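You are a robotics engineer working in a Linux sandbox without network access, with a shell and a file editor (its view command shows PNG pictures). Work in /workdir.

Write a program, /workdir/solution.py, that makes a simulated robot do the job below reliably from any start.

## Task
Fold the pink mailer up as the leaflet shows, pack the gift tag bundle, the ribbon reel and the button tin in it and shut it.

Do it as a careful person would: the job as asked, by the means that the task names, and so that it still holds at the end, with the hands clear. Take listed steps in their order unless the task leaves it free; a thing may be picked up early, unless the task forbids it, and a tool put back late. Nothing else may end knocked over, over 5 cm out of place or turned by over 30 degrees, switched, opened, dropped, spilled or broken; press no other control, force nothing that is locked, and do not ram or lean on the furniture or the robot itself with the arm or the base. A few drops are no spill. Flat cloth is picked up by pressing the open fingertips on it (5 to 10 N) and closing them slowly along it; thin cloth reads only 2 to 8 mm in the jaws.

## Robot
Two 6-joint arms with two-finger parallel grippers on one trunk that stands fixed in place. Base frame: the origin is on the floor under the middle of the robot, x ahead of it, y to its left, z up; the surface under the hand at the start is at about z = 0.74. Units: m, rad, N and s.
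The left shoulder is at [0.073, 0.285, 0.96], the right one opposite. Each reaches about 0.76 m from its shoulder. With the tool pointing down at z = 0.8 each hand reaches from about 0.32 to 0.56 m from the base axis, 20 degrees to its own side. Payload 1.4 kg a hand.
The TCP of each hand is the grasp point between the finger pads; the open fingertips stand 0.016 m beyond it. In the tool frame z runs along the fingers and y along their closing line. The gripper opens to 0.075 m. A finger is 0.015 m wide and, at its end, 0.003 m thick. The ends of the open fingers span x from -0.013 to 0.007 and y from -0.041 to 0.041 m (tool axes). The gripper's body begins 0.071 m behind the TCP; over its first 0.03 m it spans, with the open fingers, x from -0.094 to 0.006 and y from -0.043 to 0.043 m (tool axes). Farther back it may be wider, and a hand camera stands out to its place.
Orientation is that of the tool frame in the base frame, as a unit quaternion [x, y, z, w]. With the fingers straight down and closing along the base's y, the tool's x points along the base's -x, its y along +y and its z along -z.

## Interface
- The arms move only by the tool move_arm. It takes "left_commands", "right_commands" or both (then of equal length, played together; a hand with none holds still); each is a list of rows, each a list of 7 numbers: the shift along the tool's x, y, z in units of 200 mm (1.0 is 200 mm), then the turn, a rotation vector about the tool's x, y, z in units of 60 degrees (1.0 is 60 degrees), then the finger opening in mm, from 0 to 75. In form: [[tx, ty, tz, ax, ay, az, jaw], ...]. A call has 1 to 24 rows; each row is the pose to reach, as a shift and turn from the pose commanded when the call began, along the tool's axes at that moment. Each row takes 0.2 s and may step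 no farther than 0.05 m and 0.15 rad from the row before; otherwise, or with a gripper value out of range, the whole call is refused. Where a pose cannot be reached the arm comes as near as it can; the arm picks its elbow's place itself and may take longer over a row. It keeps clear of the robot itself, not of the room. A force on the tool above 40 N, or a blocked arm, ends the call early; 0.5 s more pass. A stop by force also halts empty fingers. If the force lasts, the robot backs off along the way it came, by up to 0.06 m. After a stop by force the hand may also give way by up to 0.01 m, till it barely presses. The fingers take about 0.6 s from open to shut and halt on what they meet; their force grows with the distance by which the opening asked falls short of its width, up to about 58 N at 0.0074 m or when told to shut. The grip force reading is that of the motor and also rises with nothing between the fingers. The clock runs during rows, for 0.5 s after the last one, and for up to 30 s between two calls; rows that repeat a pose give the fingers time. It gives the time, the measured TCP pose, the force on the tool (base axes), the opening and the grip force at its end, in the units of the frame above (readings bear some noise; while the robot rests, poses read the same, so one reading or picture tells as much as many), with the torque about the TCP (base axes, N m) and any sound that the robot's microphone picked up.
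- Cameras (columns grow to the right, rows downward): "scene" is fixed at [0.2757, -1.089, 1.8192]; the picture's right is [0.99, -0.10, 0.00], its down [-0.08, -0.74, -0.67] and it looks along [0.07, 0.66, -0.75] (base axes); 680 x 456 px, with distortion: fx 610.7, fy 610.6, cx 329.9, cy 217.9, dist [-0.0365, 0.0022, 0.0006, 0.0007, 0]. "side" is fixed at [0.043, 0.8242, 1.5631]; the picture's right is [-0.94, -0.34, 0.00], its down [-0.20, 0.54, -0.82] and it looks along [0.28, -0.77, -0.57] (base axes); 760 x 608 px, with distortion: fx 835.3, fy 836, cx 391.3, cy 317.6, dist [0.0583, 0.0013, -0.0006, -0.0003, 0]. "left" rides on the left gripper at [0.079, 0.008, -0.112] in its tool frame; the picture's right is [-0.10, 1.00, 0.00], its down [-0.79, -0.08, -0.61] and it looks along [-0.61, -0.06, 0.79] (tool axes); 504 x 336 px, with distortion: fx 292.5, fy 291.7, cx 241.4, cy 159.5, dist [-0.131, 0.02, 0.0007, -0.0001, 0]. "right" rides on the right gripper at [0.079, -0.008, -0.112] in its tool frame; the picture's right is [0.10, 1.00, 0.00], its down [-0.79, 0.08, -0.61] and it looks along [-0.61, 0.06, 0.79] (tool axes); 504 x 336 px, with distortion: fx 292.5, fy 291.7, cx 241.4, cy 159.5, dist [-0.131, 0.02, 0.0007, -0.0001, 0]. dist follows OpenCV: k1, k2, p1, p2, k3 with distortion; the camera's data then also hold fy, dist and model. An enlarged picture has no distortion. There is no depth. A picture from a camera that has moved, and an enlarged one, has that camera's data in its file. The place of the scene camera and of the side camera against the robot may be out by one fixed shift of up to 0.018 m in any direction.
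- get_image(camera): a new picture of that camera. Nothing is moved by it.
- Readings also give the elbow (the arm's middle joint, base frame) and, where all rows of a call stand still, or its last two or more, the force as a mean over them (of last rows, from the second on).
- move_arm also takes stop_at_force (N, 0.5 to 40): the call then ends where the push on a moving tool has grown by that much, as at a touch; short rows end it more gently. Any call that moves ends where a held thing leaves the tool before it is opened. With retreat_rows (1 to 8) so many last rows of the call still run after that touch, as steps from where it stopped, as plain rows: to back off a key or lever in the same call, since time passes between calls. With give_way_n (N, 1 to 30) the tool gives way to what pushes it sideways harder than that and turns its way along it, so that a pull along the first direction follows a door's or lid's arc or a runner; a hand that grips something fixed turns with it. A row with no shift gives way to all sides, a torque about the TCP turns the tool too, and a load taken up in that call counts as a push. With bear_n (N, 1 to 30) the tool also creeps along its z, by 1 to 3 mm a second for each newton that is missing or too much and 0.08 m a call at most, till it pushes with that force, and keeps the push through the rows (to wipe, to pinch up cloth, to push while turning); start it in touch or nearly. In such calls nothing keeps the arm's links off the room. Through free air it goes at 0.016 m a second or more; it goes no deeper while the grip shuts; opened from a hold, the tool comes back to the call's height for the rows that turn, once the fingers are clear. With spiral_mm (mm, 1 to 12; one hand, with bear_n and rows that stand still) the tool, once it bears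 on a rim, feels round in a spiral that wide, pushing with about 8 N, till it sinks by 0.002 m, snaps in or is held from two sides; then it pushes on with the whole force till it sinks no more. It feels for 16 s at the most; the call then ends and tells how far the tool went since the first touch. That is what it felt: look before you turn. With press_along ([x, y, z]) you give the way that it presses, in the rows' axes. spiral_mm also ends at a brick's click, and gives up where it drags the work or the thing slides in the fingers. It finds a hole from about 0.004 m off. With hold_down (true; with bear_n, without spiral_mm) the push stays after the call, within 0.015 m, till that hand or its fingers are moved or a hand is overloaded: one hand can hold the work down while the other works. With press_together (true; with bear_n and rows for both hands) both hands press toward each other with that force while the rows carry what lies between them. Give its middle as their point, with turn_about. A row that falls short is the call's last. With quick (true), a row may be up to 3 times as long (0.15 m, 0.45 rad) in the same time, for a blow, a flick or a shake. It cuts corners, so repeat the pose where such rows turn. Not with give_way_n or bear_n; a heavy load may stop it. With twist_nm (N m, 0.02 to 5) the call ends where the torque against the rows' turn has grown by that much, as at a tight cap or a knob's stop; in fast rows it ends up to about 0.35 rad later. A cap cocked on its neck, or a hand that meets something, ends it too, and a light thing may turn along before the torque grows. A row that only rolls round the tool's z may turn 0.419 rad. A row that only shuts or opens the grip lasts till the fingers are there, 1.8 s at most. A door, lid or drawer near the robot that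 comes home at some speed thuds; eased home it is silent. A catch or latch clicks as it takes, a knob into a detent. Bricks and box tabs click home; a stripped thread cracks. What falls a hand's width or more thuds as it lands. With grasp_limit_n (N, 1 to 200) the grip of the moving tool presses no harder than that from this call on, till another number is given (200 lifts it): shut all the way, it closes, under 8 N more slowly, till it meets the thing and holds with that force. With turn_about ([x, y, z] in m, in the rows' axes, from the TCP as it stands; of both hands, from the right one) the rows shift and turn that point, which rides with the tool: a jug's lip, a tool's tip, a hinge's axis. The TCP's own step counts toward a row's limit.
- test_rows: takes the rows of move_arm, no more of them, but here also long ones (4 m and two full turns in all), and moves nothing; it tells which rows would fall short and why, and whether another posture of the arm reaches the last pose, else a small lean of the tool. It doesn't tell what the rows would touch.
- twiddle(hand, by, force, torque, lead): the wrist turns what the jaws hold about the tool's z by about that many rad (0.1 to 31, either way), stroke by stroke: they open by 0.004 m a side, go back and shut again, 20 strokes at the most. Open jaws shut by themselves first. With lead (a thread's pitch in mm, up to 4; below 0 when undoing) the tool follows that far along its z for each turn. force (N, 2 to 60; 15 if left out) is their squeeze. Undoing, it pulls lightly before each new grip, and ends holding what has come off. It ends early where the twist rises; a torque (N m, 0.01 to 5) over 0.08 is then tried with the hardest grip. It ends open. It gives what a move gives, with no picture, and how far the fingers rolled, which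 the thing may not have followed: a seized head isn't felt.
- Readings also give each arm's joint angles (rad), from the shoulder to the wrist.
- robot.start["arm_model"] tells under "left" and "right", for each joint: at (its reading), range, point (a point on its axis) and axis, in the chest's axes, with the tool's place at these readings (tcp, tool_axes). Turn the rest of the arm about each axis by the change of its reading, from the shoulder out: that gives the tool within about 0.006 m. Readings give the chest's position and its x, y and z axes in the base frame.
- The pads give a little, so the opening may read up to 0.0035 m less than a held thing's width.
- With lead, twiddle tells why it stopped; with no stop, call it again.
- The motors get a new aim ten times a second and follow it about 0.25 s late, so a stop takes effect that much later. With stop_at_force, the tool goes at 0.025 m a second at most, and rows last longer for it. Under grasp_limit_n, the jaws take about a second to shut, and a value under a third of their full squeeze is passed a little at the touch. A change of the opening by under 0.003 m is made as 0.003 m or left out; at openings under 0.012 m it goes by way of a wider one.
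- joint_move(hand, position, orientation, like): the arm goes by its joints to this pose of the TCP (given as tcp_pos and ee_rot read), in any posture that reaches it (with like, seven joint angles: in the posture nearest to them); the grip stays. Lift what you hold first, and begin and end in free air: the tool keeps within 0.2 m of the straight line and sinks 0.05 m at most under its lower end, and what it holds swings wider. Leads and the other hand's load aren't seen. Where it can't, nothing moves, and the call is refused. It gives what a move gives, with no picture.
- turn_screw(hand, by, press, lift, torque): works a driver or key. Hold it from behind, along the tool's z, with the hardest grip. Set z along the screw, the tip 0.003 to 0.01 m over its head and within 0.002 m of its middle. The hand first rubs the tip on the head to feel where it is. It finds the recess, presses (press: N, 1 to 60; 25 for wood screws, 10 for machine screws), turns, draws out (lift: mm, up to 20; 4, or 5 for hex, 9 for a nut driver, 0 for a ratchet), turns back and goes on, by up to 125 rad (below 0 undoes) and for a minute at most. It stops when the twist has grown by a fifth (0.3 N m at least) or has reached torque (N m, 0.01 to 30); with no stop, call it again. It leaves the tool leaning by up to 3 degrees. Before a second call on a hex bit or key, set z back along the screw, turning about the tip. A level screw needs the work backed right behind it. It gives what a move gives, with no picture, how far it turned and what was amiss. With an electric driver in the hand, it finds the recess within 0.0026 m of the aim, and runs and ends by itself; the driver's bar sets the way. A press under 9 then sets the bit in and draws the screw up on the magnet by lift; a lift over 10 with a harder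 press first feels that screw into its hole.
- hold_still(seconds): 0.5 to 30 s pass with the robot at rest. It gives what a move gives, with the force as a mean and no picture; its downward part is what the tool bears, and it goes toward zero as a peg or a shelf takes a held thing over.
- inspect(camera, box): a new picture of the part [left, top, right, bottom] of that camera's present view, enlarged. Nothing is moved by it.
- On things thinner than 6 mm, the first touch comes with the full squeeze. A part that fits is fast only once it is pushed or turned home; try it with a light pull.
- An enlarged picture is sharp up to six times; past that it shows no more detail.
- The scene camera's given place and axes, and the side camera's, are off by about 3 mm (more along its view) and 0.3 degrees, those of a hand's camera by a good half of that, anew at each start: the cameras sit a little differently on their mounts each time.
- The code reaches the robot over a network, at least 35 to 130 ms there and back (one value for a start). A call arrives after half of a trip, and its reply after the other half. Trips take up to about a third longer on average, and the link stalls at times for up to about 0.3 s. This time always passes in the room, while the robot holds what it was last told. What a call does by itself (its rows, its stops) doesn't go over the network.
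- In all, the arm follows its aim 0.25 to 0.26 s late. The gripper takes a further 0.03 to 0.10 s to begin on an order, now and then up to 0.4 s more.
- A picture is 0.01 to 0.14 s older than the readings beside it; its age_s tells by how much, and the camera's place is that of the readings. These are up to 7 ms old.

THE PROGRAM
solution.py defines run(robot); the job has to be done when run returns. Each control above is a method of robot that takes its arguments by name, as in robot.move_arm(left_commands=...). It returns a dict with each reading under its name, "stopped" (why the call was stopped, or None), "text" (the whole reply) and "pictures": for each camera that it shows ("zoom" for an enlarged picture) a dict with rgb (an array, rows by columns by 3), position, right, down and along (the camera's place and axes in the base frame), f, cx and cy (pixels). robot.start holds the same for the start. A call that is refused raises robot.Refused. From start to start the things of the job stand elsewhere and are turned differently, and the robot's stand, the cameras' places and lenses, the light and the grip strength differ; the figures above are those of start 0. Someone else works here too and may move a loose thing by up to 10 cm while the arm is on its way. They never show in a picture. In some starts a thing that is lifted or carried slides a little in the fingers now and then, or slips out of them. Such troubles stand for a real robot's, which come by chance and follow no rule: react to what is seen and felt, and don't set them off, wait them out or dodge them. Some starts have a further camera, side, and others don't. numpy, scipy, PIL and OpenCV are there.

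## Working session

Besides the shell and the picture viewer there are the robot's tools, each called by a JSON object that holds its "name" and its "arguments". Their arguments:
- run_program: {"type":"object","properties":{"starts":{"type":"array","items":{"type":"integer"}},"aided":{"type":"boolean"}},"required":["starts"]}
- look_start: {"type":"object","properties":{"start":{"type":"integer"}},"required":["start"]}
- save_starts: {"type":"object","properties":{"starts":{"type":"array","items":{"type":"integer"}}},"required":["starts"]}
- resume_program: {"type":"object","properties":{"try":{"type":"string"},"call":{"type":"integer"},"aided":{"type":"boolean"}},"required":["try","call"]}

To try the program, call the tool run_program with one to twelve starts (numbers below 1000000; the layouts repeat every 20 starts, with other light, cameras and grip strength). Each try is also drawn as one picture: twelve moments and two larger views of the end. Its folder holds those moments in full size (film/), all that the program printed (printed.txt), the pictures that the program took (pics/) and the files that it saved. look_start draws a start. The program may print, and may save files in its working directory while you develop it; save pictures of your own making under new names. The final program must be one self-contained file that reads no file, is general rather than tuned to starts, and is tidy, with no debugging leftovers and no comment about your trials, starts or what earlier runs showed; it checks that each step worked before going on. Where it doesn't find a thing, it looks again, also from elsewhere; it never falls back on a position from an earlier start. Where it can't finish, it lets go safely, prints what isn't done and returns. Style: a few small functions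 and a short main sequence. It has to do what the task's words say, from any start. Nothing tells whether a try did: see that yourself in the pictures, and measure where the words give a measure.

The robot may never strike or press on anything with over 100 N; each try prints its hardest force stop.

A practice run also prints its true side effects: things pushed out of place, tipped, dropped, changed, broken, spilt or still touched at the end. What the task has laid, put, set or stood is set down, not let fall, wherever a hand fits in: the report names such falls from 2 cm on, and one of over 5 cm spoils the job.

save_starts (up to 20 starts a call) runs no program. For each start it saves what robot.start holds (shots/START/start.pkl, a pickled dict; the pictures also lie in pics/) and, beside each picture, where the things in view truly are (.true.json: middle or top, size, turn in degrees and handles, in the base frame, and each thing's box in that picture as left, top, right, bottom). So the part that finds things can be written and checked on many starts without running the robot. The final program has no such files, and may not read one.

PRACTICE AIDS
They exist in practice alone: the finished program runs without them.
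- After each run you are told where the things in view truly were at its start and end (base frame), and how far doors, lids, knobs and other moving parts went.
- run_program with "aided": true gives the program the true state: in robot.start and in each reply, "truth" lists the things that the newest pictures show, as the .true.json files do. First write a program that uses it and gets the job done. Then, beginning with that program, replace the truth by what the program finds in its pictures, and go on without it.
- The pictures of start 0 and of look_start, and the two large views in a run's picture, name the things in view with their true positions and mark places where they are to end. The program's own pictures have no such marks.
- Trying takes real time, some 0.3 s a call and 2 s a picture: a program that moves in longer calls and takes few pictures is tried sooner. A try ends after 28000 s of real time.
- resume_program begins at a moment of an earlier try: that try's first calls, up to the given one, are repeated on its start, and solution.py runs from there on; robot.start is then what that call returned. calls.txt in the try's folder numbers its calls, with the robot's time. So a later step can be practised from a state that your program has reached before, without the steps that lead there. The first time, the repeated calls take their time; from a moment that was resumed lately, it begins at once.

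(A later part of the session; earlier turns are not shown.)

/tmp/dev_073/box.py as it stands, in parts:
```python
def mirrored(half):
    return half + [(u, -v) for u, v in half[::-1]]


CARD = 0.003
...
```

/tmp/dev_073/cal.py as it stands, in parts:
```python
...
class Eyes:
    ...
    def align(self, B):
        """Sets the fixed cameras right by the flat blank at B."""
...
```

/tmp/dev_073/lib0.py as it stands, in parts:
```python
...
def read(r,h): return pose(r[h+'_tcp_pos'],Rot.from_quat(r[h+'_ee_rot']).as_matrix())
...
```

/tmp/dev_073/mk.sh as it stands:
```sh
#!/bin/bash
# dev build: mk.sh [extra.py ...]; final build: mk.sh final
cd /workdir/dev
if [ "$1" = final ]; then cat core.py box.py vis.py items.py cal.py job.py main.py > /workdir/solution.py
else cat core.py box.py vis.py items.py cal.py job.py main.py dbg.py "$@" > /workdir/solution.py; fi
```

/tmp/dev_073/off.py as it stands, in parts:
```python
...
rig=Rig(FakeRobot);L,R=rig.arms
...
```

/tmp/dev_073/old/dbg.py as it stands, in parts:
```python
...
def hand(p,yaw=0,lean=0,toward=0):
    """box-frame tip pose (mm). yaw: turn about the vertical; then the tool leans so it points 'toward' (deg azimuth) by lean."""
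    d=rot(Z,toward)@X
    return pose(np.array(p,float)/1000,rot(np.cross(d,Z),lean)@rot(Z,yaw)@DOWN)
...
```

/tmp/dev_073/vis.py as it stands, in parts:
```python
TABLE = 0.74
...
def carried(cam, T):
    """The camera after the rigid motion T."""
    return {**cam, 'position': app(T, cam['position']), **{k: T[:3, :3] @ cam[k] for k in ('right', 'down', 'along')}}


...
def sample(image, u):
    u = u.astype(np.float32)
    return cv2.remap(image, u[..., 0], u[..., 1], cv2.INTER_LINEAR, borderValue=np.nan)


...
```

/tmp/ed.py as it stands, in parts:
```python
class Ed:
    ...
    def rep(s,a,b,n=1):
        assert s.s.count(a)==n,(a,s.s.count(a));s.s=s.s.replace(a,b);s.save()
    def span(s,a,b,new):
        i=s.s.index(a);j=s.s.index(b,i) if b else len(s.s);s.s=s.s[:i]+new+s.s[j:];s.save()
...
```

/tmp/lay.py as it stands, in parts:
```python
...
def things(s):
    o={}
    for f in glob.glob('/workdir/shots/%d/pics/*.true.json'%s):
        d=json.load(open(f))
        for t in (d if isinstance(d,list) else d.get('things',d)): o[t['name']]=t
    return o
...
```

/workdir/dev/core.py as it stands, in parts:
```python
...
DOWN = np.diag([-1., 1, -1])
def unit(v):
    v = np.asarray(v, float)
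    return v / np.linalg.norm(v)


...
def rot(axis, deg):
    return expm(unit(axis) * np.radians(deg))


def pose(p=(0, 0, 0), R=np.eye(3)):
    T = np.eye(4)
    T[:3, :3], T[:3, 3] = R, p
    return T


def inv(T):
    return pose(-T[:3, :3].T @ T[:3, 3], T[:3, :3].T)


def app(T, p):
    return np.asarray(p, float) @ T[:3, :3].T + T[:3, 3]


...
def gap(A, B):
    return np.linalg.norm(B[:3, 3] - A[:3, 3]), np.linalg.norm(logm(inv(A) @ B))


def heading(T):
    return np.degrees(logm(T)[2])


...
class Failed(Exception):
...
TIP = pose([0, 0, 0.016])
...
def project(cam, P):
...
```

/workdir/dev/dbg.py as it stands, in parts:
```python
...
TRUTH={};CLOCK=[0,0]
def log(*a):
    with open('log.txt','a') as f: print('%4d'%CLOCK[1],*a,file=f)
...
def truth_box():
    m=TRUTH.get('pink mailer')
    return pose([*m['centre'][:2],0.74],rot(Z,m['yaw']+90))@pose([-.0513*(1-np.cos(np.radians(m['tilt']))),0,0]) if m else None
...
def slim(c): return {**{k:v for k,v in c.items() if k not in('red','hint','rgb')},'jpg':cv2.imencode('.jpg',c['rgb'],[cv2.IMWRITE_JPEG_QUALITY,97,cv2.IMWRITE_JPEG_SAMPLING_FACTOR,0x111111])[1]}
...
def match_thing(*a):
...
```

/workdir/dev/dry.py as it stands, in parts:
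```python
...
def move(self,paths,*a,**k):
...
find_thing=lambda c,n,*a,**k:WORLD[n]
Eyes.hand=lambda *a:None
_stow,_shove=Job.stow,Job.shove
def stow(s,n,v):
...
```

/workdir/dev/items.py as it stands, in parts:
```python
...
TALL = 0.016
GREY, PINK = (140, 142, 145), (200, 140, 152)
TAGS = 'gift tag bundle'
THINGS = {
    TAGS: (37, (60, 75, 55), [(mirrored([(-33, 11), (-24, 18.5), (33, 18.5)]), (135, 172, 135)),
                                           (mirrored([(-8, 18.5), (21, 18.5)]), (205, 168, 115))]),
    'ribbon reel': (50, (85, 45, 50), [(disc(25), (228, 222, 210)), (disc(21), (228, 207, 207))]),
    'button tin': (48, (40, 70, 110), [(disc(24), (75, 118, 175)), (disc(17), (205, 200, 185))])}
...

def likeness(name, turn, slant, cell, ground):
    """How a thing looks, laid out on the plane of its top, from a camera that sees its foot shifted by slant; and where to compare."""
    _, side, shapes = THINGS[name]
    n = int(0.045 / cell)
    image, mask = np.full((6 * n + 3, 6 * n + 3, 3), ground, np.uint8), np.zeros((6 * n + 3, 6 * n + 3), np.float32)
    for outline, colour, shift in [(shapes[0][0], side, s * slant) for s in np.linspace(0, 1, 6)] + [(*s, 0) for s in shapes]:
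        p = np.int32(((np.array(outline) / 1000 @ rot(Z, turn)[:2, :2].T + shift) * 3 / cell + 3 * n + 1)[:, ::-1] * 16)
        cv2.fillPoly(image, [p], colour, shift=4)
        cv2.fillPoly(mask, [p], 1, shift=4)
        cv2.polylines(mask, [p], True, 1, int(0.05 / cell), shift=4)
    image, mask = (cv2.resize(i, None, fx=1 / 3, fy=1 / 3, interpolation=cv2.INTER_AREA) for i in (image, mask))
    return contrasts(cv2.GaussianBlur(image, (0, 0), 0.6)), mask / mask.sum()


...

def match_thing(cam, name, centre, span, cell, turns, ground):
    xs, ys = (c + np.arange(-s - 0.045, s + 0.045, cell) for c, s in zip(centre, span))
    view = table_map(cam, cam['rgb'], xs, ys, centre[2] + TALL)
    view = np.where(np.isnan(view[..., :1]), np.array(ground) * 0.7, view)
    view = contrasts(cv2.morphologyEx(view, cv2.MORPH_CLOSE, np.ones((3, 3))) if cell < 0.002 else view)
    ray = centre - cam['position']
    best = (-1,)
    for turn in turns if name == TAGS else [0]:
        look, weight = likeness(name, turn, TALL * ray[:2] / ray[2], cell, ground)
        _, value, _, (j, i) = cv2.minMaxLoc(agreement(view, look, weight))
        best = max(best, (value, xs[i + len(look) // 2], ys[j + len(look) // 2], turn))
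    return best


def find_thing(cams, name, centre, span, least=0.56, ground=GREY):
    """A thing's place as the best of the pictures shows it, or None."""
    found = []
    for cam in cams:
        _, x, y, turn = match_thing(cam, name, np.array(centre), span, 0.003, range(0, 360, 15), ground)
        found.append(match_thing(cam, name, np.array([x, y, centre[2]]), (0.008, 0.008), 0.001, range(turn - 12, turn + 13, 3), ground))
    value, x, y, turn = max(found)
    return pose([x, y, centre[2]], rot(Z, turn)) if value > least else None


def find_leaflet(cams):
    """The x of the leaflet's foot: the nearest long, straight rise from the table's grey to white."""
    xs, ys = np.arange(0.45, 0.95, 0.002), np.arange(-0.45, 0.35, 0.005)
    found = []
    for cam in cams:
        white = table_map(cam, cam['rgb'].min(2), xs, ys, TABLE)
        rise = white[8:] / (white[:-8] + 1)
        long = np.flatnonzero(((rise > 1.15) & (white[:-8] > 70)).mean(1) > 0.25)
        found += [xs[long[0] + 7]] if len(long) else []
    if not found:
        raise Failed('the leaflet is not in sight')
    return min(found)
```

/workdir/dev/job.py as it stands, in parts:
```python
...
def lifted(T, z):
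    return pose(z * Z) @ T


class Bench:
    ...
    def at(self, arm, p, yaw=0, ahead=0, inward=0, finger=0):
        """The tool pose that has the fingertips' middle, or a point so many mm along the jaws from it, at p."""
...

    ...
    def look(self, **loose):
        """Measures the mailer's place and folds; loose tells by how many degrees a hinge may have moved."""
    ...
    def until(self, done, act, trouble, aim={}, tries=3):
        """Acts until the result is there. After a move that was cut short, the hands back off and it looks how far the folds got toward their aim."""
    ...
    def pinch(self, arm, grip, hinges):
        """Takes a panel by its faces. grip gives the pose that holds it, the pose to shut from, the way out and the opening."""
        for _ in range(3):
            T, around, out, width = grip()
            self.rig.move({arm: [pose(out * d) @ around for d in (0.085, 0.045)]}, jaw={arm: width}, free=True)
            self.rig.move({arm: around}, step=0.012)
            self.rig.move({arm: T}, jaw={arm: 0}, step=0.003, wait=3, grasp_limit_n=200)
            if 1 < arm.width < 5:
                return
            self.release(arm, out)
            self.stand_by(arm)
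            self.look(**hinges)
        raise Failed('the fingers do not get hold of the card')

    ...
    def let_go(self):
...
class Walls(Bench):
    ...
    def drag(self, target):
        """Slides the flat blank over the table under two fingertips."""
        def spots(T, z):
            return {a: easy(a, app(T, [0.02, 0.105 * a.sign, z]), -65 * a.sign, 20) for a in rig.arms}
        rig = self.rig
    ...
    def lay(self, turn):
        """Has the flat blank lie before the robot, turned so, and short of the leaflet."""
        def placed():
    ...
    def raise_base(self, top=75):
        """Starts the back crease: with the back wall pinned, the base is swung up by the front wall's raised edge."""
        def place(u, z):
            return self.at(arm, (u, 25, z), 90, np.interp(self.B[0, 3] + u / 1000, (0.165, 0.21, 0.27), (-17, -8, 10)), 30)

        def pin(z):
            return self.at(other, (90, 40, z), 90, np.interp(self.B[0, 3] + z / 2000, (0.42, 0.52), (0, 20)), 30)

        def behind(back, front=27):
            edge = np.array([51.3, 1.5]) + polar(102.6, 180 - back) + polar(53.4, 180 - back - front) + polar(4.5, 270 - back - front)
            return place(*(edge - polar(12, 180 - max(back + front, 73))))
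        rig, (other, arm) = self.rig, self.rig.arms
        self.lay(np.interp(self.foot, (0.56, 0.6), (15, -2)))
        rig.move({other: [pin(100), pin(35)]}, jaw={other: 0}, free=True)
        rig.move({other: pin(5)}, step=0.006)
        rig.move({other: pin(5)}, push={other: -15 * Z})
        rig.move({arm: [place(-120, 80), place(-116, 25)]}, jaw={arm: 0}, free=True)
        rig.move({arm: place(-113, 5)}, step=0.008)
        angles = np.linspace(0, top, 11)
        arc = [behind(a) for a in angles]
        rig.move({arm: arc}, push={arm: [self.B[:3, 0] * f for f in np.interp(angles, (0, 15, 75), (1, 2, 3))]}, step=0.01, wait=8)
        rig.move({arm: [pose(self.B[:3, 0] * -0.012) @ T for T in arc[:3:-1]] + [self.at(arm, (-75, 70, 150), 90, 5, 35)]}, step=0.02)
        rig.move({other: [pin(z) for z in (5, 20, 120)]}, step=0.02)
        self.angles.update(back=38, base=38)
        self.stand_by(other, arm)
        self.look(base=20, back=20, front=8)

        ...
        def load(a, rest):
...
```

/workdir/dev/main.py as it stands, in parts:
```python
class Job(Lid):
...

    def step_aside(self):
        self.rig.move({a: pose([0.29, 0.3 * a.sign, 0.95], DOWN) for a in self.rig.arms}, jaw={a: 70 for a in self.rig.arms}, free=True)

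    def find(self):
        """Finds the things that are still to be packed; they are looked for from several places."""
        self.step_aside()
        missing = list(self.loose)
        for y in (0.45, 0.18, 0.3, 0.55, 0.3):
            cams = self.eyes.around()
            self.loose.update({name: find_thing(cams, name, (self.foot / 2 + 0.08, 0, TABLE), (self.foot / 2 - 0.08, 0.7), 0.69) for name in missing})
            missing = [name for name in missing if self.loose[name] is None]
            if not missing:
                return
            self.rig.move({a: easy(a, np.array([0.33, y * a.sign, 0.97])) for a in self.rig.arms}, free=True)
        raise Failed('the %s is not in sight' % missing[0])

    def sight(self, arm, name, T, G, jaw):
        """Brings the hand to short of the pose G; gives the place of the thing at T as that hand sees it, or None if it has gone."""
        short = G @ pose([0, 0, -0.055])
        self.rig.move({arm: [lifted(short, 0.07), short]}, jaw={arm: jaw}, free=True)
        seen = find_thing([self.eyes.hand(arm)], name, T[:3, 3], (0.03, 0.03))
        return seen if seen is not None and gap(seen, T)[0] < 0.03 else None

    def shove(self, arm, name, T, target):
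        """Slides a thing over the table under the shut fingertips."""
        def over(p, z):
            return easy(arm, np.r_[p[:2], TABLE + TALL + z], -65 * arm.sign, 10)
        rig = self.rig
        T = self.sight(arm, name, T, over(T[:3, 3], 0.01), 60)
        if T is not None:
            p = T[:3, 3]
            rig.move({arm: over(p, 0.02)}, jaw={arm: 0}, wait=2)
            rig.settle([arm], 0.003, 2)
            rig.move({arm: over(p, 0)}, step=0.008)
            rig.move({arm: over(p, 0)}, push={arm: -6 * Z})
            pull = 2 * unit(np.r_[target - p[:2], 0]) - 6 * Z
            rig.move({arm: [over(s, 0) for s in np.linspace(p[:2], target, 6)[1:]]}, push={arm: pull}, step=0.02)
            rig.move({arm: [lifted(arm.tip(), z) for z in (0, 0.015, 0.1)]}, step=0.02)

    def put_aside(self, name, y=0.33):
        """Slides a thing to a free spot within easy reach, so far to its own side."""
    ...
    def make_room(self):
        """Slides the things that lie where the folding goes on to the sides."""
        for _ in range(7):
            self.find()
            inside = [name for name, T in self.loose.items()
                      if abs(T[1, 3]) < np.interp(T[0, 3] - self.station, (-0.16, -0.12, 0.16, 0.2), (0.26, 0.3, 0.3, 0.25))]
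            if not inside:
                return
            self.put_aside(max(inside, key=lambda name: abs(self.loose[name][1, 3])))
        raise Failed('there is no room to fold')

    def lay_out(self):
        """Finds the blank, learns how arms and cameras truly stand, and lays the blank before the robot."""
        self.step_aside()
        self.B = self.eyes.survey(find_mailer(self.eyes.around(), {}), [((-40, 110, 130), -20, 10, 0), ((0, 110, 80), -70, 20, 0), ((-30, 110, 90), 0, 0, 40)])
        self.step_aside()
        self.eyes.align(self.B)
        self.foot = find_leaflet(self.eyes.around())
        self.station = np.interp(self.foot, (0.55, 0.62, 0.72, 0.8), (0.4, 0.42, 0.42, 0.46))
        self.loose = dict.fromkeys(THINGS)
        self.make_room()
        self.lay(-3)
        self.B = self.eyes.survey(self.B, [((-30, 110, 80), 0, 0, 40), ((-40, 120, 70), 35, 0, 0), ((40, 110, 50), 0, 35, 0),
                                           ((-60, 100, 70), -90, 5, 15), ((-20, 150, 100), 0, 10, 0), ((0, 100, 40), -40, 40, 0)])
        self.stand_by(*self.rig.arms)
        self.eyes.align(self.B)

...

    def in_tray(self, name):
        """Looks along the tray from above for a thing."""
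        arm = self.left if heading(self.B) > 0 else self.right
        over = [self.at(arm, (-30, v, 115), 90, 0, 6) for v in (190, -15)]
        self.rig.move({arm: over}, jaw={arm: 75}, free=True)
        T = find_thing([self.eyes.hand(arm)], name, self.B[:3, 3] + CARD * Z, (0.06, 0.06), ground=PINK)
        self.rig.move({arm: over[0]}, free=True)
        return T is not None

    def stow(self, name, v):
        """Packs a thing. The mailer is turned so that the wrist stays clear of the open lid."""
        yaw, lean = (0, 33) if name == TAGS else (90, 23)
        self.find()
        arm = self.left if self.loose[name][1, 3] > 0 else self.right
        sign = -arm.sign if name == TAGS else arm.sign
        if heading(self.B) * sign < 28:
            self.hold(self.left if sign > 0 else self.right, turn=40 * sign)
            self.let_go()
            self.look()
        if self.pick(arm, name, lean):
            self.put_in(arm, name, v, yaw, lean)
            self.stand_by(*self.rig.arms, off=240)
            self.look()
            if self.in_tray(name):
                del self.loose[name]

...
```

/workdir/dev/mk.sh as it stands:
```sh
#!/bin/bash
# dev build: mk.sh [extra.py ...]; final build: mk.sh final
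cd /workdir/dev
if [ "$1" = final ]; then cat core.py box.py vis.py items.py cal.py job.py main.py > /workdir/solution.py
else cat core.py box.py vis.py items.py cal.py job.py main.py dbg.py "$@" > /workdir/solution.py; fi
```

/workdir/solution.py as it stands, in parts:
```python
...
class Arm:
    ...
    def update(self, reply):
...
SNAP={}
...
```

View /tmp/m.png

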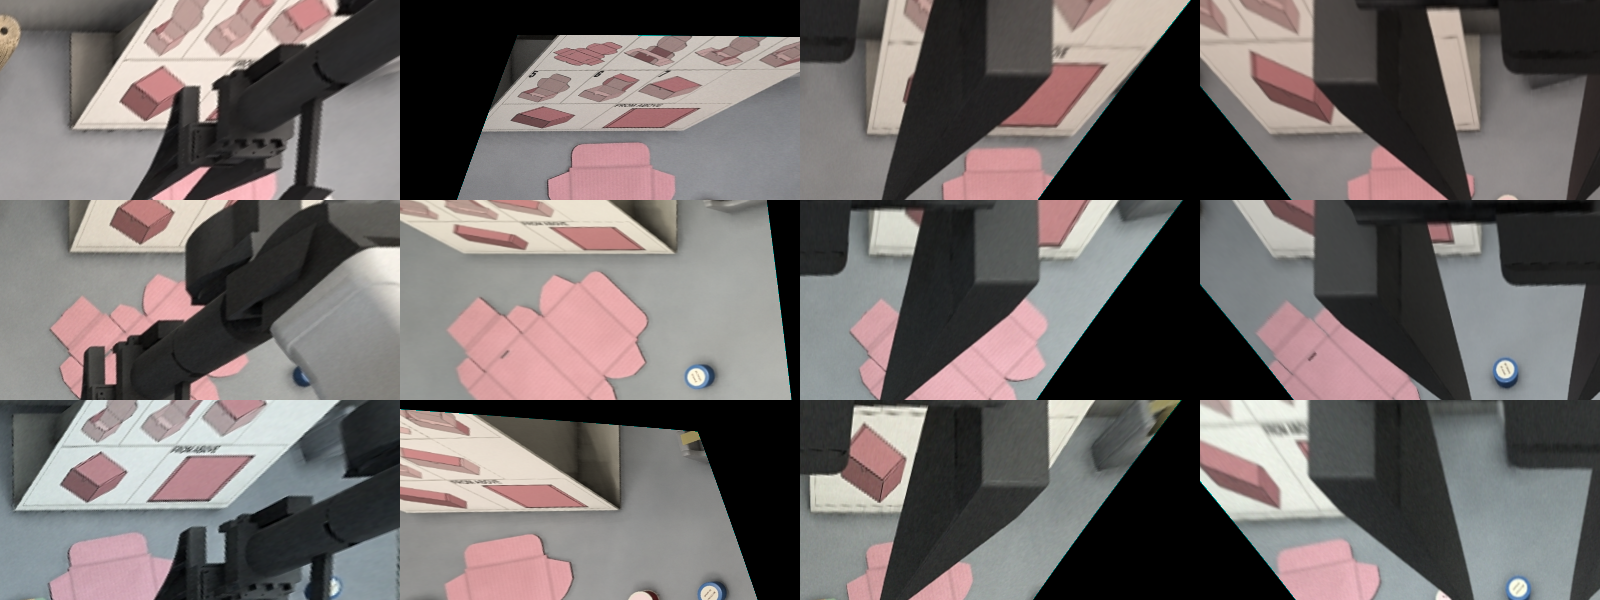

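```bash
cd /workdir/dev; python3 - <<'E'
from ed import Ed
e=Ed('items.py')
e.rep("GREY, PINK = (140, 142, 145), (200, 140, 152)","GREY = (140, 142, 145)")
e.rep("def likeness(name, turn, slant, cell, ground):","def likeness(name, turn, slant, cell):")
e.rep("3), ground, np.uint8)","3), GREY, np.uint8)")
e.rep("def match_thing(cam, name, centre, span, cell, turns, ground):","def match_thing(cam, name, centre, span, cell, turns):")
e.rep("np.array(ground) * 0.7","np.array(GREY) * 0.7")
e.rep("ray[2], cell, ground)","ray[2], cell)")
e.rep("least=0.56, ground=GREY):","least=0.56):")
e.rep("range(0, 360, 15), ground)","range(0, 360, 15))")
e.rep("turn + 13, 3), ground))","turn + 13, 3)))")
e.rep("def find_leaflet(cams):",'''def covered(cam, B):
    """How many square mm of the tray's floor are covered by things, which are all less red than the card."""
    P = np.stack(np.meshgrid(np.arange(-44, 47, 2), np.arange(-78, 79, 2), 18), -1)[:, :, 0] / 1000
    r, g, _ = sample(cam['rgb'].astype(np.float32), project(cam, app(B, P))).T
    tint = 1 - g / (r + 1)
    return 4 * (tint < 0.65 * np.nanpercentile(tint, 75)).sum()


def find_leaflet(cams):''')
e.rep("    return min(found)","    return np.median([x for x in found if x < min(found) + 0.02])")
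e.rep("\n                                           (mirrored([(-8","\n                              (mirrored([(-8")

e=Ed('job.py')
e.rep("app(T, [0.02, 0.105 * a.sign, z]), -65 * a.sign, 20)","app(T, [0.02, 0.125 * a.sign, z]), -65 * a.sign, 4)")
e.rep('''        for _ in range(3):
            if not placed():
                self.drag(target)
        if gap(self.B, target)[0] > 0.04:
            raise Failed('the blank does not slide into place')''','''        try:
            self.until(placed, lambda: self.drag(target), 'the blank does not slide into place', tries=4)
        except Failed:
            if gap(self.B, target)[0] > 0.04:
                raise''')
e.rep("(0.165, 0.21, 0.27), (-17, -8, 10)","(0.165, 0.21, 0.27), (-17, -6, 10)")
e.rep("self.lay(np.interp(self.foot, (0.56, 0.6), (15, -2)))","self.lay(np.interp(self.foot, (0.6, 0.65), (20, -2)))")

e=Ed('main.py')
e.rep("def step_aside(self):\n        self.rig.move({a: pose([0.29, 0.3 * a.sign, 0.95], DOWN) for a in self.rig.arms}, jaw={a: 70 for a in self.rig.arms}, free=True)",
      "def step_aside(self, jaw=70):\n        self.rig.move({a: pose([0.29, 0.3 * a.sign, 0.95], DOWN) for a in self.rig.arms}, jaw={a: jaw for a in self.rig.arms}, free=True, wait=1)")
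e.rep("for y in (0.45, 0.18, 0.3, 0.55, 0.3):","for least, y in ((0.8, 0.45), (0.8, 0.18), (0.78, 0.3), (0.75, 0.55), (0.72, 0.3), (0.69, 0.3)):")
e.rep("(self.foot / 2 - 0.08, 0.7), 0.69)","(self.foot / 2 - 0.08, 0.7), least)")
e.rep("short = G @ pose([0, 0, -0.055])\n        self.rig.move({arm: [lifted(short, 0.07), short]}","short = lifted(G @ pose([0, 0, -0.04]), 0.025)\n        self.rig.move({arm: [lifted(short, 0.06), short]}")
e.rep("-65 * arm.sign, 10)\n        rig = self.rig","-85 * arm.sign)\n        rig = self.rig")
e.rep('''            p = T[:3, 3]
            rig.move({arm: over(p, 0.02)}''','''            way = unit(np.r_[target - T[:2, 3], 0])
            p = T[:3, 3] - 0.004 * way
            rig.move({arm: over(p, 0.02)}''')
e.rep('''            pull = 2 * unit(np.r_[target - p[:2], 0]) - 6 * Z
''','')
e.rep("push={arm: pull}","push={arm: 2 * way - 6 * Z}")
e.span("        for _ in range(7):\n            self.find()","    def lay_out",'''        def clear():
            self.find()
            inside[:] = [name for name, T in self.loose.items()
                         if abs(T[1, 3]) < np.interp(T[0, 3] - self.station, (-0.16, -0.12, 0.16, 0.2), (0.26, 0.3, 0.3, 0.25))]
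            return not inside
        inside = []
        self.until(clear, lambda: self.put_aside(max(inside, key=lambda name: abs(self.loose[name][1, 3]))), 'there is no room to fold', tries=7)

''')
e.rep('''        self.step_aside()
        self.eyes.align(self.B)
        self.foot''','''        self.step_aside(0)
        self.eyes.align(self.B)
        self.foot''')
e.span("    def in_tray","    def stow",'''    def in_tray(self):
        """Looks into the tray from above. True if more lies in it than before."""
        arm, before = self.left if heading(self.B) > 0 else self.right, self.filled
        over = [self.at(arm, (-26, v, 115), 90, 12, 6) for v in (190, 60)]
        self.rig.move({arm: over}, jaw={arm: 75}, free=True)
        self.filled = covered(self.eyes.hand(arm), self.B)
        self.rig.move({arm: over[0]}, free=True)
        return self.filled > before + 700

''')
e.rep("if self.in_tray(name):","if self.in_tray():")
e.rep("        self.let_go()\n        self.look()\n        for name, v in zip","        self.let_go()\n        self.look()\n        self.filled = 0\n        for name, v in zip")
E
cat ed.py; grep -n "def lay_out" -B3 -A3 main.py; grep -n "def stow" -B3 main.py
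cat >> dbg.py <<'E'
_cov=covered
def covered(cam,B):
    r=_cov(cam,B);log('covered',r,*['%s(%.0f %.0f %.0f)'%(n.split()[1],*app(inv(truth_box()),TRUTH[n]['centre'])*1000) for n in THINGS if n in TRUTH and truth_box() is not None]);pickle.dump(dict(cam=slim(cam),B=B),open('cover%04d.pkl'%CLOCK[1],'wb'));return r
E
python3 - <<'E'
s=open('/workdir/dev/dry.py').read()
s=s.replace("Eyes.hand=lambda *a:None","Eyes.hand=lambda *a:None\ncovered=lambda c,B:time.time()*1e9")
open('/workdir/dev/dry.py','w').write(s)
E
cat > /tmp/t8.py <<'E'
exec(open('/workdir/dev/off.py').read())
D=pickle.load(open('/tmp/things.pkl','rb'))
for d in D:
    if d['k'].get('ground') and '074' in d['f']:
        c=d['cams'][0];B=pose(np.array(d['a'][0])-CARD*Z,rot(Z,-40.3));print(d['name'].split()[1],covered(c,B),end='; ')
job=load('074_start40/ck4');job.B=pose([.42,0,TABLE],rot(Z,-40));R=job.right
c0=D[-1]['cams'][0]
T=job.at(R,(-26,60,115),90,12,6)@inv(TIP)
cam=dict(position=np.array([.079,-.008,-.112]),right=unit([.1,1,0]),down=unit([-.79,.08,-.61]),along=unit([-.61,.06,.79]),f=292.5,cx=241.4,cy=159.5,dist=[-.131,.02,0,0,0])
print(project(carried(cam,T),app(job.B,[[u,v,.018] for u in(-.044,.046) for v in(-.078,.078)])).round(),app(inv(job.B),carried(cam,T)['position']))
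E
python3 /tmp/t8.py; bash dryall.sh
```

```text
class Ed:
    def __init__(s,f): s.p='/workdir/dev/'+f;s.s=open(s.p).read()
    def rep(s,a,b,n=1):
        assert s.s.count(a)==n,(a,s.s.count(a));s.s=s.s.replace(a,b);s.save()
    def span(s,a,b,new):
        i=s.s.index(a);j=s.s.index(b,i) if b else len(s.s);s.s=s.s[:i]+new+s.s[j:];s.save()
    def save(s): open(s.p,'w').write(s.s)
64-        inside = []
65-        self.until(clear, lambda: self.put_aside(max(inside, key=lambda name: abs(self.loose[name][1, 3]))), 'there is no room to fold', tries=7)
66-
67:    def lay_out(self):
68-        """Finds the blank, learns how arms and cameras truly stand, and lays the blank before the robot."""
69-        self.step_aside()
70-        self.B = self.eyes.survey(find_mailer(self.eyes.around(), {}), [((-40, 110, 130), -20, 10, 0), ((0, 110, 80), -70, 20, 0), ((-30, 110, 90), 0, 0, 40)])
137-        self.rig.move({arm: over[0]}, free=True)
138-        return self.filled > before + 700
139-
140:    def stow(self, name, v):
tag 2456; reel 3848; tag 2504; reel 4336; tag 2404; reel 3812; tag 2196; reel 4304; tag 2228; reel 3844; tag 2380; reel 4140; tag 2232; reel 3876; [[297.  38.]
 [265. 183.]
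 [180.  18.]
 [185. 164.]] [-0.04 -0.15  0.23]
== 0.56
survey                     arms=6(finger/finger)
drag                       arms=9(j5/j5) boxleaf=15()
drag/stand_by              boxleaf=14()
raise_base                 arms=14(rail/finger) slab=12(Rfinger [-120.  -25.   80.]) box=14(Rfinger:front) boxleaf=14()
raise_base/stand_by        boxleaf=14()
fold_front/pinch           boxleaf=14()
fold_front/bend            table=-7(Rrail)
fold_front/stand_by        boxleaf=6()
fold_back/pinch            boxleaf=6()
let_go/release             arms=-1(finger/finger) boxleaf=6()
let_go/stand_by            boxleaf=6()
fold_back/bend             boxleaf=6()
fold_back/release          boxleaf=6()
hold/stand_by              joint=9(LJ4)
seat_tab                   arms=13(finger/finger) box=9(Lfinger:flap)
put_in                     boxrail=10(Rrail:wingL [-3. 46.  6.]) boxj5=15(Rj5:flap [ -3. -45.   6.]) boxfinger=3(Rfinger:wingL [-3. 46.  6.])
stow/stand_by              joint=9(LJ4)
pack/stand_by              joint=9(LJ4)
start_flap                 arms=3(finger/finger)
fold_flap                  jump=9(L) arms=10(j5/finger) joint=9(RJ4)
rows 2402.0 -> 480.40000000000003 s
== 0.605
survey                     arms=6(finger/finger)
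drag                       boxleaf=14()
drag/stand_by              boxleaf=14()
flip_front                 joint=9(RJ4)
raise_base                 arms=14(rail/finger) box=14(Rfinger:front) boxleaf=14()
raise_base/stand_by        boxleaf=14()
fold_front/pinch           boxleaf=14()
fold_front/bend            table=-7(Rrail)
let_go/release             arms=-1(finger/finger)
hold/stand_by              joint=9(LJ4)
seat_tab                   arms=13(finger/finger) box=9(Lfinger:flap)
put_in                     boxrail=10(Rrail:wingL [-3. 46.  6.]) boxj5=14(Rj5:flap [ -3. -45.   6.]) boxfinger=3(Rfinger:wingL [-3. 46.  6.])
stow/stand_by              joint=9(LJ4)
pack/stand_by              joint=9(LJ4)
start_flap                 arms=3(finger/finger)
fold_flap                  arms=11(j5/finger) joint=9(RJ4)
rows 2355.5 -> 471.1 s
== 0.705
survey                     arms=3(finger/finger)
flip_front                 joint=9(RJ4)
raise_base                 arms=13(rail/finger) box=14(Rfinger:front)
fold_front/bend            table=-7(Rrail)
let_go/release             arms=-1(finger/finger)
hold/stand_by              joint=9(LJ4)
fold_ear                   joint=9(LJ4)
seat_tab                   arms=13(finger/finger) box=9(Lfinger:flap)
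put_in                     boxj5=13(Rj5:flap [ -3. -45.   6.]) boxrail=10(Rrail:wingL [-3. 46.  6.]) boxfinger=3(Rfinger:wingL [-3. 46.  6.])
stow/stand_by              joint=9(LJ4)
pack/stand_by              joint=9(LJ4)
start_flap                 arms=3(finger/finger)
fold_flap                  arms=12(j5/finger) joint=9(RJ4)
rows 2310.0 -> 462.0 s
== 0.77
survey                     arms=1(finger/finger)
flip_front                 joint=9(RJ4) askew=3(R)
raise_base                 arms=9(rail/finger) box=14(Rfinger:front)
fold_front/bend            table=-7(Rrail)
let_go/release             arms=-1(finger/finger)
hold/stand_by              joint=9(LJ4)
fold_ear                   joint=9(LJ4)
seat_tab                   arms=13(finger/finger) box=9(Lfinger:flap)
put_in                     boxrail=10(Rrail:wingL [-3. 46.  6.]) boxfinger=3(Rfinger:wingL [-3. 46.  6.]) boxj5=11(Rj5:flap [ -3. -45.   6.])
stow/stand_by              joint=9(LJ4)
pack/stand_by              joint=9(LJ4)
start_flap                 arms=3(finger/finger)
start_flap/pinch           joint=9(RJ4)
fold_flap                  jump=4(L) arms=14(j5/finger) joint=8(RJ4)
rows 2319.0 -> 463.8 s
```

```bash
cd /workdir/dev; cat > x1.py <<'E'
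TRACE|={'put_in','shove','fold_side','fold_wing','fold_flap','lower_lid'}
SNAP.update(lower_lid=('lid','flap'),fold_wing=('lid','wing'),fold_flap=('lid','flap'))
E
./mk.sh x1.py; python3 -c "import ast;ast.parse(open('/workdir/solution.py').read())"
```

```text
(no output)
```

{"name": "run_program", "arguments": {"starts": [61,62,63,64,67,68,70,71,72,74,78,79], "aided": true}}

```text
start 61: the program ran to its end; ended at 714 s after 580 calls; force stops 0; side effects: mailer lid is still touched; mailer flap is still touched; picture: runs/075_start61/film.png
truly, at the start (base frame, m): pink mailer middle [0.405, -0.036, 0.741], turned -103.0 degrees; gift tag bundle middle [0.417, 0.226, 0.748], turned -166.0 degrees; pink mailer inside top [0.409, -0.037, 0.743], turned -103.0 degrees; ribbon reel middle [0.456, -0.34, 0.748], turned -132.0 degrees; button tin middle [0.591, -0.317, 0.748], turned 127.0 degrees; pink mailer right inner wall middle [0.366, -0.211, 0.741], turned to 0.0 degrees (shut 90.0, open 0.0); pink mailer right wall top middle [0.372, -0.183, 0.741], turned to -0.0 degrees (shut 90.0, open 0.0); pink mailer right outer wall middle [0.379, -0.154, 0.741], turned to -0.0 degrees (shut 90.0, open 0.0); pink mailer right front ear middle [0.306, -0.129, 0.741], turned to -0.0 degrees (shut 90.0, open 0.0); pink mailer right back ear middle [0.455, -0.163, 0.741], turned to 0.0 degrees (shut 90.0, open 0.0); pink mailer front wall middle [0.329, -0.019, 0.741], turned to 0.0 degrees (shut 90.0, open 0.0); pink mailer left front ear middle [0.354, 0.09, 0.741], turned to -0.0 degrees (shut 90.0, open 0.0); pink mailer left outer wall middle [0.431, 0.081, 0.741], turned to -0.0 degrees (shut 90.0, open 0.0); pink mailer right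 lid wing middle [0.534, -0.169, 0.741], turned to 0.0 degrees (shut 90.0, open 0.0); pink mailer left wall top middle [0.437, 0.11, 0.741], turned to -0.0 degrees (shut 90.0, open 0.0); pink mailer left inner wall middle [0.444, 0.138, 0.741], turned to -0.0 degrees (shut 90.0, open 0.0)
truly, at the end (base frame, m): pink mailer middle [0.438, -0.009, 0.741], turned -90.0 degrees; gift tag bundle middle [0.433, -0.009, 0.751], turned 179.0 degrees; button tin middle [0.433, -0.055, 0.751], turned -143.0 degrees; pink mailer lid middle [0.454, -0.009, 0.831], turned to 41.5 degrees (shut 90.0, open 0.0); pink mailer tuck flap middle [0.414, -0.009, 0.845], turned to 120.1 degrees (shut 90.0, open 0.0); pink mailer right lid wing middle [0.439, -0.089, 0.819], turned to 96.0 degrees (shut 90.0, open 0.0); pink mailer right wall top middle [0.438, -0.099, 0.795], turned to 88.7 degrees (shut 90.0, open 0.0); pink mailer front wall middle [0.387, -0.009, 0.768], turned to 90.2 degrees (shut 90.0, open 0.0); pink mailer right inner wall middle [0.438, -0.095, 0.769], turned to 90.5 degrees (shut 90.0, open 0.0); pink mailer back wall middle [0.489, -0.009, 0.768], turned to 91.5 degrees (shut 90.0, open 0.0); pink mailer right outer wall middle [0.438, -0.103, 0.768], turned to 89.5 degrees (shut 90.0, open 0.0); pink mailer right back ear middle [0.466, -0.099, 0.766], turned to 89.4 degrees (shut 90.0, open 0.0); pink mailer left lid wing middle [0.441, 0.073, 0.819], turned to 89.8 degrees (shut 90.0, open 0.0); pink mailer left wall top middle [0.439, 0.081, 0.795], turned to 81.6 degrees (shut 90.0, open 0.0); pink mailer left inner wall middle [0.439, 0.077, 0.77], turned to 97.5 degrees (shut 90.0, open 0.0); pink mailer left outer wall middle [0.439, 0.085, 0.768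], turned to 89.5 degrees (shut 90.0, open 0.0)
truly, parts that move: pink mailer right inner wall turns from 90 (shut) to 0 (open) degrees: 0 at the start, -0.4 to 107.9 on the way, 90.5 at the end; pink mailer right wall top turns from 90 (shut) to 0 (open) degrees: -0 at the start, -0.6 to 89.2 on the way, 88.7 at the end; pink mailer right outer wall turns from 90 (shut) to 0 (open) degrees: -0 at the start, -0 to 90.7 on the way, 89.5 at the end; pink mailer right front ear turns from 90 (shut) to 0 (open) degrees: -0 at the start, -51 to 161.2 on the way, 89.4 at the end; pink mailer right back ear turns from 90 (shut) to 0 (open) degrees: 0 at the start, -20.8 to 154 on the way, 89.4 at the end; pink mailer front wall turns from 90 (shut) to 0 (open) degrees: 0 at the start, 0 to 154.2 on the way, 90.2 at the end; pink mailer left front ear turns from 90 (shut) to 0 (open) degrees: -0 at the start, -51 to 160.5 on the way, 89.5 at the end; pink mailer left outer wall turns from 90 (shut) to 0 (open) degrees: -0 at the start, -0 to 90.5 on the way, 89.5 at the end
FAILED a move was cut short @ shut/lower_lid/move/play

start 62: the program ran to its end; ended at 284 s after 311 calls; force stops 0; side effects: none; picture: runs/075_start62/film.png
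truly, at the start (base frame, m): pink mailer middle [0.323, -0.071, 0.741], turned -88.0 degrees; gift tag bundle middle [0.275, 0.243, 0.748], turned 82.0 degrees; pink mailer inside top [0.327, -0.071, 0.743], turned -88.0 degrees; ribbon reel middle [0.437, -0.261, 0.748], turned 76.0 degrees; button tin middle [0.34, -0.343, 0.748], turned 172.0 degrees; pink mailer left front ear middle [0.243, 0.038, 0.741], turned to -0.0 degrees (shut 90.0, open 0.0); pink mailer right inner wall middle [0.329, -0.25, 0.741], turned to 0.0 degrees (shut 90.0, open 0.0); pink mailer left outer wall middle [0.319, 0.049, 0.741], turned to -0.0 degrees (shut 90.0, open 0.0); pink mailer left wall top middle [0.318, 0.079, 0.741], turned to -0.0 degrees (shut 90.0, open 0.0); pink mailer right wall top middle [0.328, -0.221, 0.741], turned to -0.0 degrees (shut 90.0, open 0.0); pink mailer left inner wall middle [0.317, 0.108, 0.741], turned to -0.0 degrees (shut 90.0, open 0.0); pink mailer right outer wall middle [0.327, -0.191, 0.741], turned to -0.0 degrees (shut 90.0, open 0.0); pink mailer right back ear middle [0.404, -0.181, 0.741], turned to 0.0 degrees (shut 90.0, open 0.0); pink mailer left back ear middle [0.396, 0.044, 0.741], turned to 0.0 degrees (shut 90.0, open 0.0); pink mailer front wall middle [0.246, -0.074, 0.741], turned to 0.0 degrees (shut 90.0, open 0.0); pink mailer right front ear middle [0.25, -0.186, 0.741], turned to -0.0 degrees (shut 90.0, open 0.0)
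truly, at the end (base frame, m): pink mailer middle [0.317, 0.014, 0.742], turned -74.0 degrees; gift tag bundle middle [0.383, 0.337, 0.748], turned 82.0 degrees; pink mailer inside top [0.321, 0.015, 0.743], turned -74.0 degrees; ribbon reel middle [0.5, -0.314, 0.748], turned 81.0 degrees; button tin middle [0.34, -0.343, 0.748], turned 172.0 degrees; pink mailer right inner wall middle [0.366, -0.158, 0.742], turned to 0.0 degrees (shut 90.0, open 0.0); pink mailer left inner wall middle [0.269, 0.186, 0.742], turned to -0.0 degrees (shut 90.0, open 0.0); pink mailer right wall top middle [0.358, -0.13, 0.742], turned to 0.6 degrees (shut 90.0, open 0.0); pink mailer left wall top middle [0.276, 0.158, 0.742], turned to 0.6 degrees (shut 90.0, open 0.0); pink mailer left outer wall middle [0.285, 0.13, 0.742], turned to 0.1 degrees (shut 90.0, open 0.0); pink mailer left back ear middle [0.36, 0.143, 0.742], turned to 0.2 degrees (shut 90.0, open 0.0); pink mailer right outer wall middle [0.35, -0.101, 0.742], turned to 0.0 degrees (shut 90.0, open 0.0); pink mailer right front ear middle [0.275, -0.115, 0.746], turned to 0.1 degrees (shut 90.0, open 0.0); pink mailer left front ear middle [0.213, 0.101, 0.746], turned to 0.2 degrees (shut 90.0, open 0.0); pink mailer right back ear middle [0.422, -0.073, 0.742], turned to 0.1 degrees (shut 90.0, open 0.0); pink mailer left lid wing middle [0.439, 0.154, 0.742], turned to 0.2 degrees (shut 90.0, open 0.0)
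truly, parts that move: pink mailer left front ear turns from 90 (shut) to 0 (open) degrees: -0 at the start, -0 to 0.2 on the way, 0.2 at the end; pink mailer right inner wall turns from 90 (shut) to 0 (open) degrees: 0 at the start, 0 to 0 on the way, 0 at the end; pink mailer left outer wall turns from 90 (shut) to 0 (open) degrees: -0 at the start, -0.1 to 0.5 on the way, 0.1 at the end; pink mailer left wall top turns from 90 (shut) to 0 (open) degrees: -0 at the start, -0 to 0.6 on the way, 0.6 at the end; pink mailer right wall top turns from 90 (shut) to 0 (open) degrees: -0 at the start, -0 to 0.6 on the way, 0.6 at the end; pink mailer left inner wall turns from 90 (shut) to 0 (open) degrees: -0 at the start, -0 to -0 on the way, -0 at the end; pink mailer right outer wall turns from 90 (shut) to 0 (open) degrees: -0 at the start, -0 to 0.1 on the way, 0 at the end; pink mailer right back ear turns from 90 (shut) to 0 (open) degrees: 0 at the start, 0 to 0.1 on the way, 0.1 at the end
FAILED the back crease does not give @ fold_walls

start 63: the program ran to its end; ended at 162 s after 145 calls; force stops 3, the hardest at 53 N; side effects: none; picture: runs/075_start63/film.png
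truly, at the start (base frame, m): pink mailer middle [0.39, 0.101, 0.741], turned -89.0 degrees; gift tag bundle middle [0.385, 0.432, 0.748], turned 170.0 degrees; pink mailer inside top [0.394, 0.101, 0.743], turned -89.0 degrees; ribbon reel middle [0.351, -0.343, 0.748], turned -16.0 degrees; button tin middle [0.357, -0.256, 0.748], turned 14.0 degrees; pink mailer left front ear middle [0.31, 0.211, 0.741], turned to -0.0 degrees (shut 90.0, open 0.0); pink mailer left outer wall middle [0.387, 0.221, 0.741], turned to -0.0 degrees (shut 90.0, open 0.0); pink mailer left wall top middle [0.386, 0.251, 0.741], turned to -0.0 degrees (shut 90.0, open 0.0); pink mailer left inner wall middle [0.385, 0.28, 0.741], turned to -0.0 degrees (shut 90.0, open 0.0); pink mailer front wall middle [0.312, 0.099, 0.741], turned to 0.0 degrees (shut 90.0, open 0.0); pink mailer left back ear middle [0.464, 0.215, 0.741], turned to 0.0 degrees (shut 90.0, open 0.0); pink mailer back wall middle [0.468, 0.103, 0.741], turned to -0.0 degrees (shut 90.0, open 0.0); pink mailer left lid wing middle [0.542, 0.206, 0.741], turned to 0.0 degrees (shut 90.0, open 0.0); pink mailer right front ear middle [0.316, -0.013, 0.741], turned to -0.0 degrees (shut 90.0, open 0.0); pink mailer lid middle [0.544, 0.104, 0.741], turned to -0.0 degrees (shut 90.0, open 0.0); pink mailer right outer wall middle [0.392, -0.019, 0.741], turned to -0.0 degrees (shut 90.0, open 0.0)
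truly, at the end (base frame, m): pink mailer middle [0.398, 0.015, 0.742], turned -89.0 degrees; gift tag bundle middle [0.385, 0.432, 0.748], turned 170.0 degrees; pink mailer inside top [0.402, 0.015, 0.743], turned -89.0 degrees; ribbon reel middle [0.351, -0.343, 0.748], turned -16.0 degrees; button tin middle [0.514, -0.329, 0.748], turned 15.0 degrees; pink mailer right inner wall middle [0.4, -0.164, 0.742], turned to 0.0 degrees (shut 90.0, open 0.0); pink mailer left inner wall middle [0.396, 0.194, 0.742], turned to 0.1 degrees (shut 90.0, open 0.0); pink mailer right wall top middle [0.4, -0.135, 0.742], turned to 0.4 degrees (shut 90.0, open 0.0); pink mailer left wall top middle [0.396, 0.165, 0.742], turned to 0.3 degrees (shut 90.0, open 0.0); pink mailer right front ear middle [0.323, -0.098, 0.748], turned to 0.4 degrees (shut 90.0, open 0.0); pink mailer left outer wall middle [0.396, 0.135, 0.742], turned to -0.1 degrees (shut 90.0, open 0.0); pink mailer right outer wall middle [0.399, -0.105, 0.742], turned to 0.0 degrees (shut 90.0, open 0.0); pink mailer left front ear middle [0.321, 0.126, 0.748], turned to 0.0 degrees (shut 90.0, open 0.0); pink mailer left back ear middle [0.473, 0.128, 0.742], turned to 0.5 degrees (shut 90.0, open 0.0); pink mailer right back ear middle [0.476, -0.096, 0.742], turned to 0.5 degrees (shut 90.0, open 0.0); pink mailer left lid wing middle [0.552, 0.118, 0.742], turned to 0.2 degrees (shut 90.0, open 0.0)
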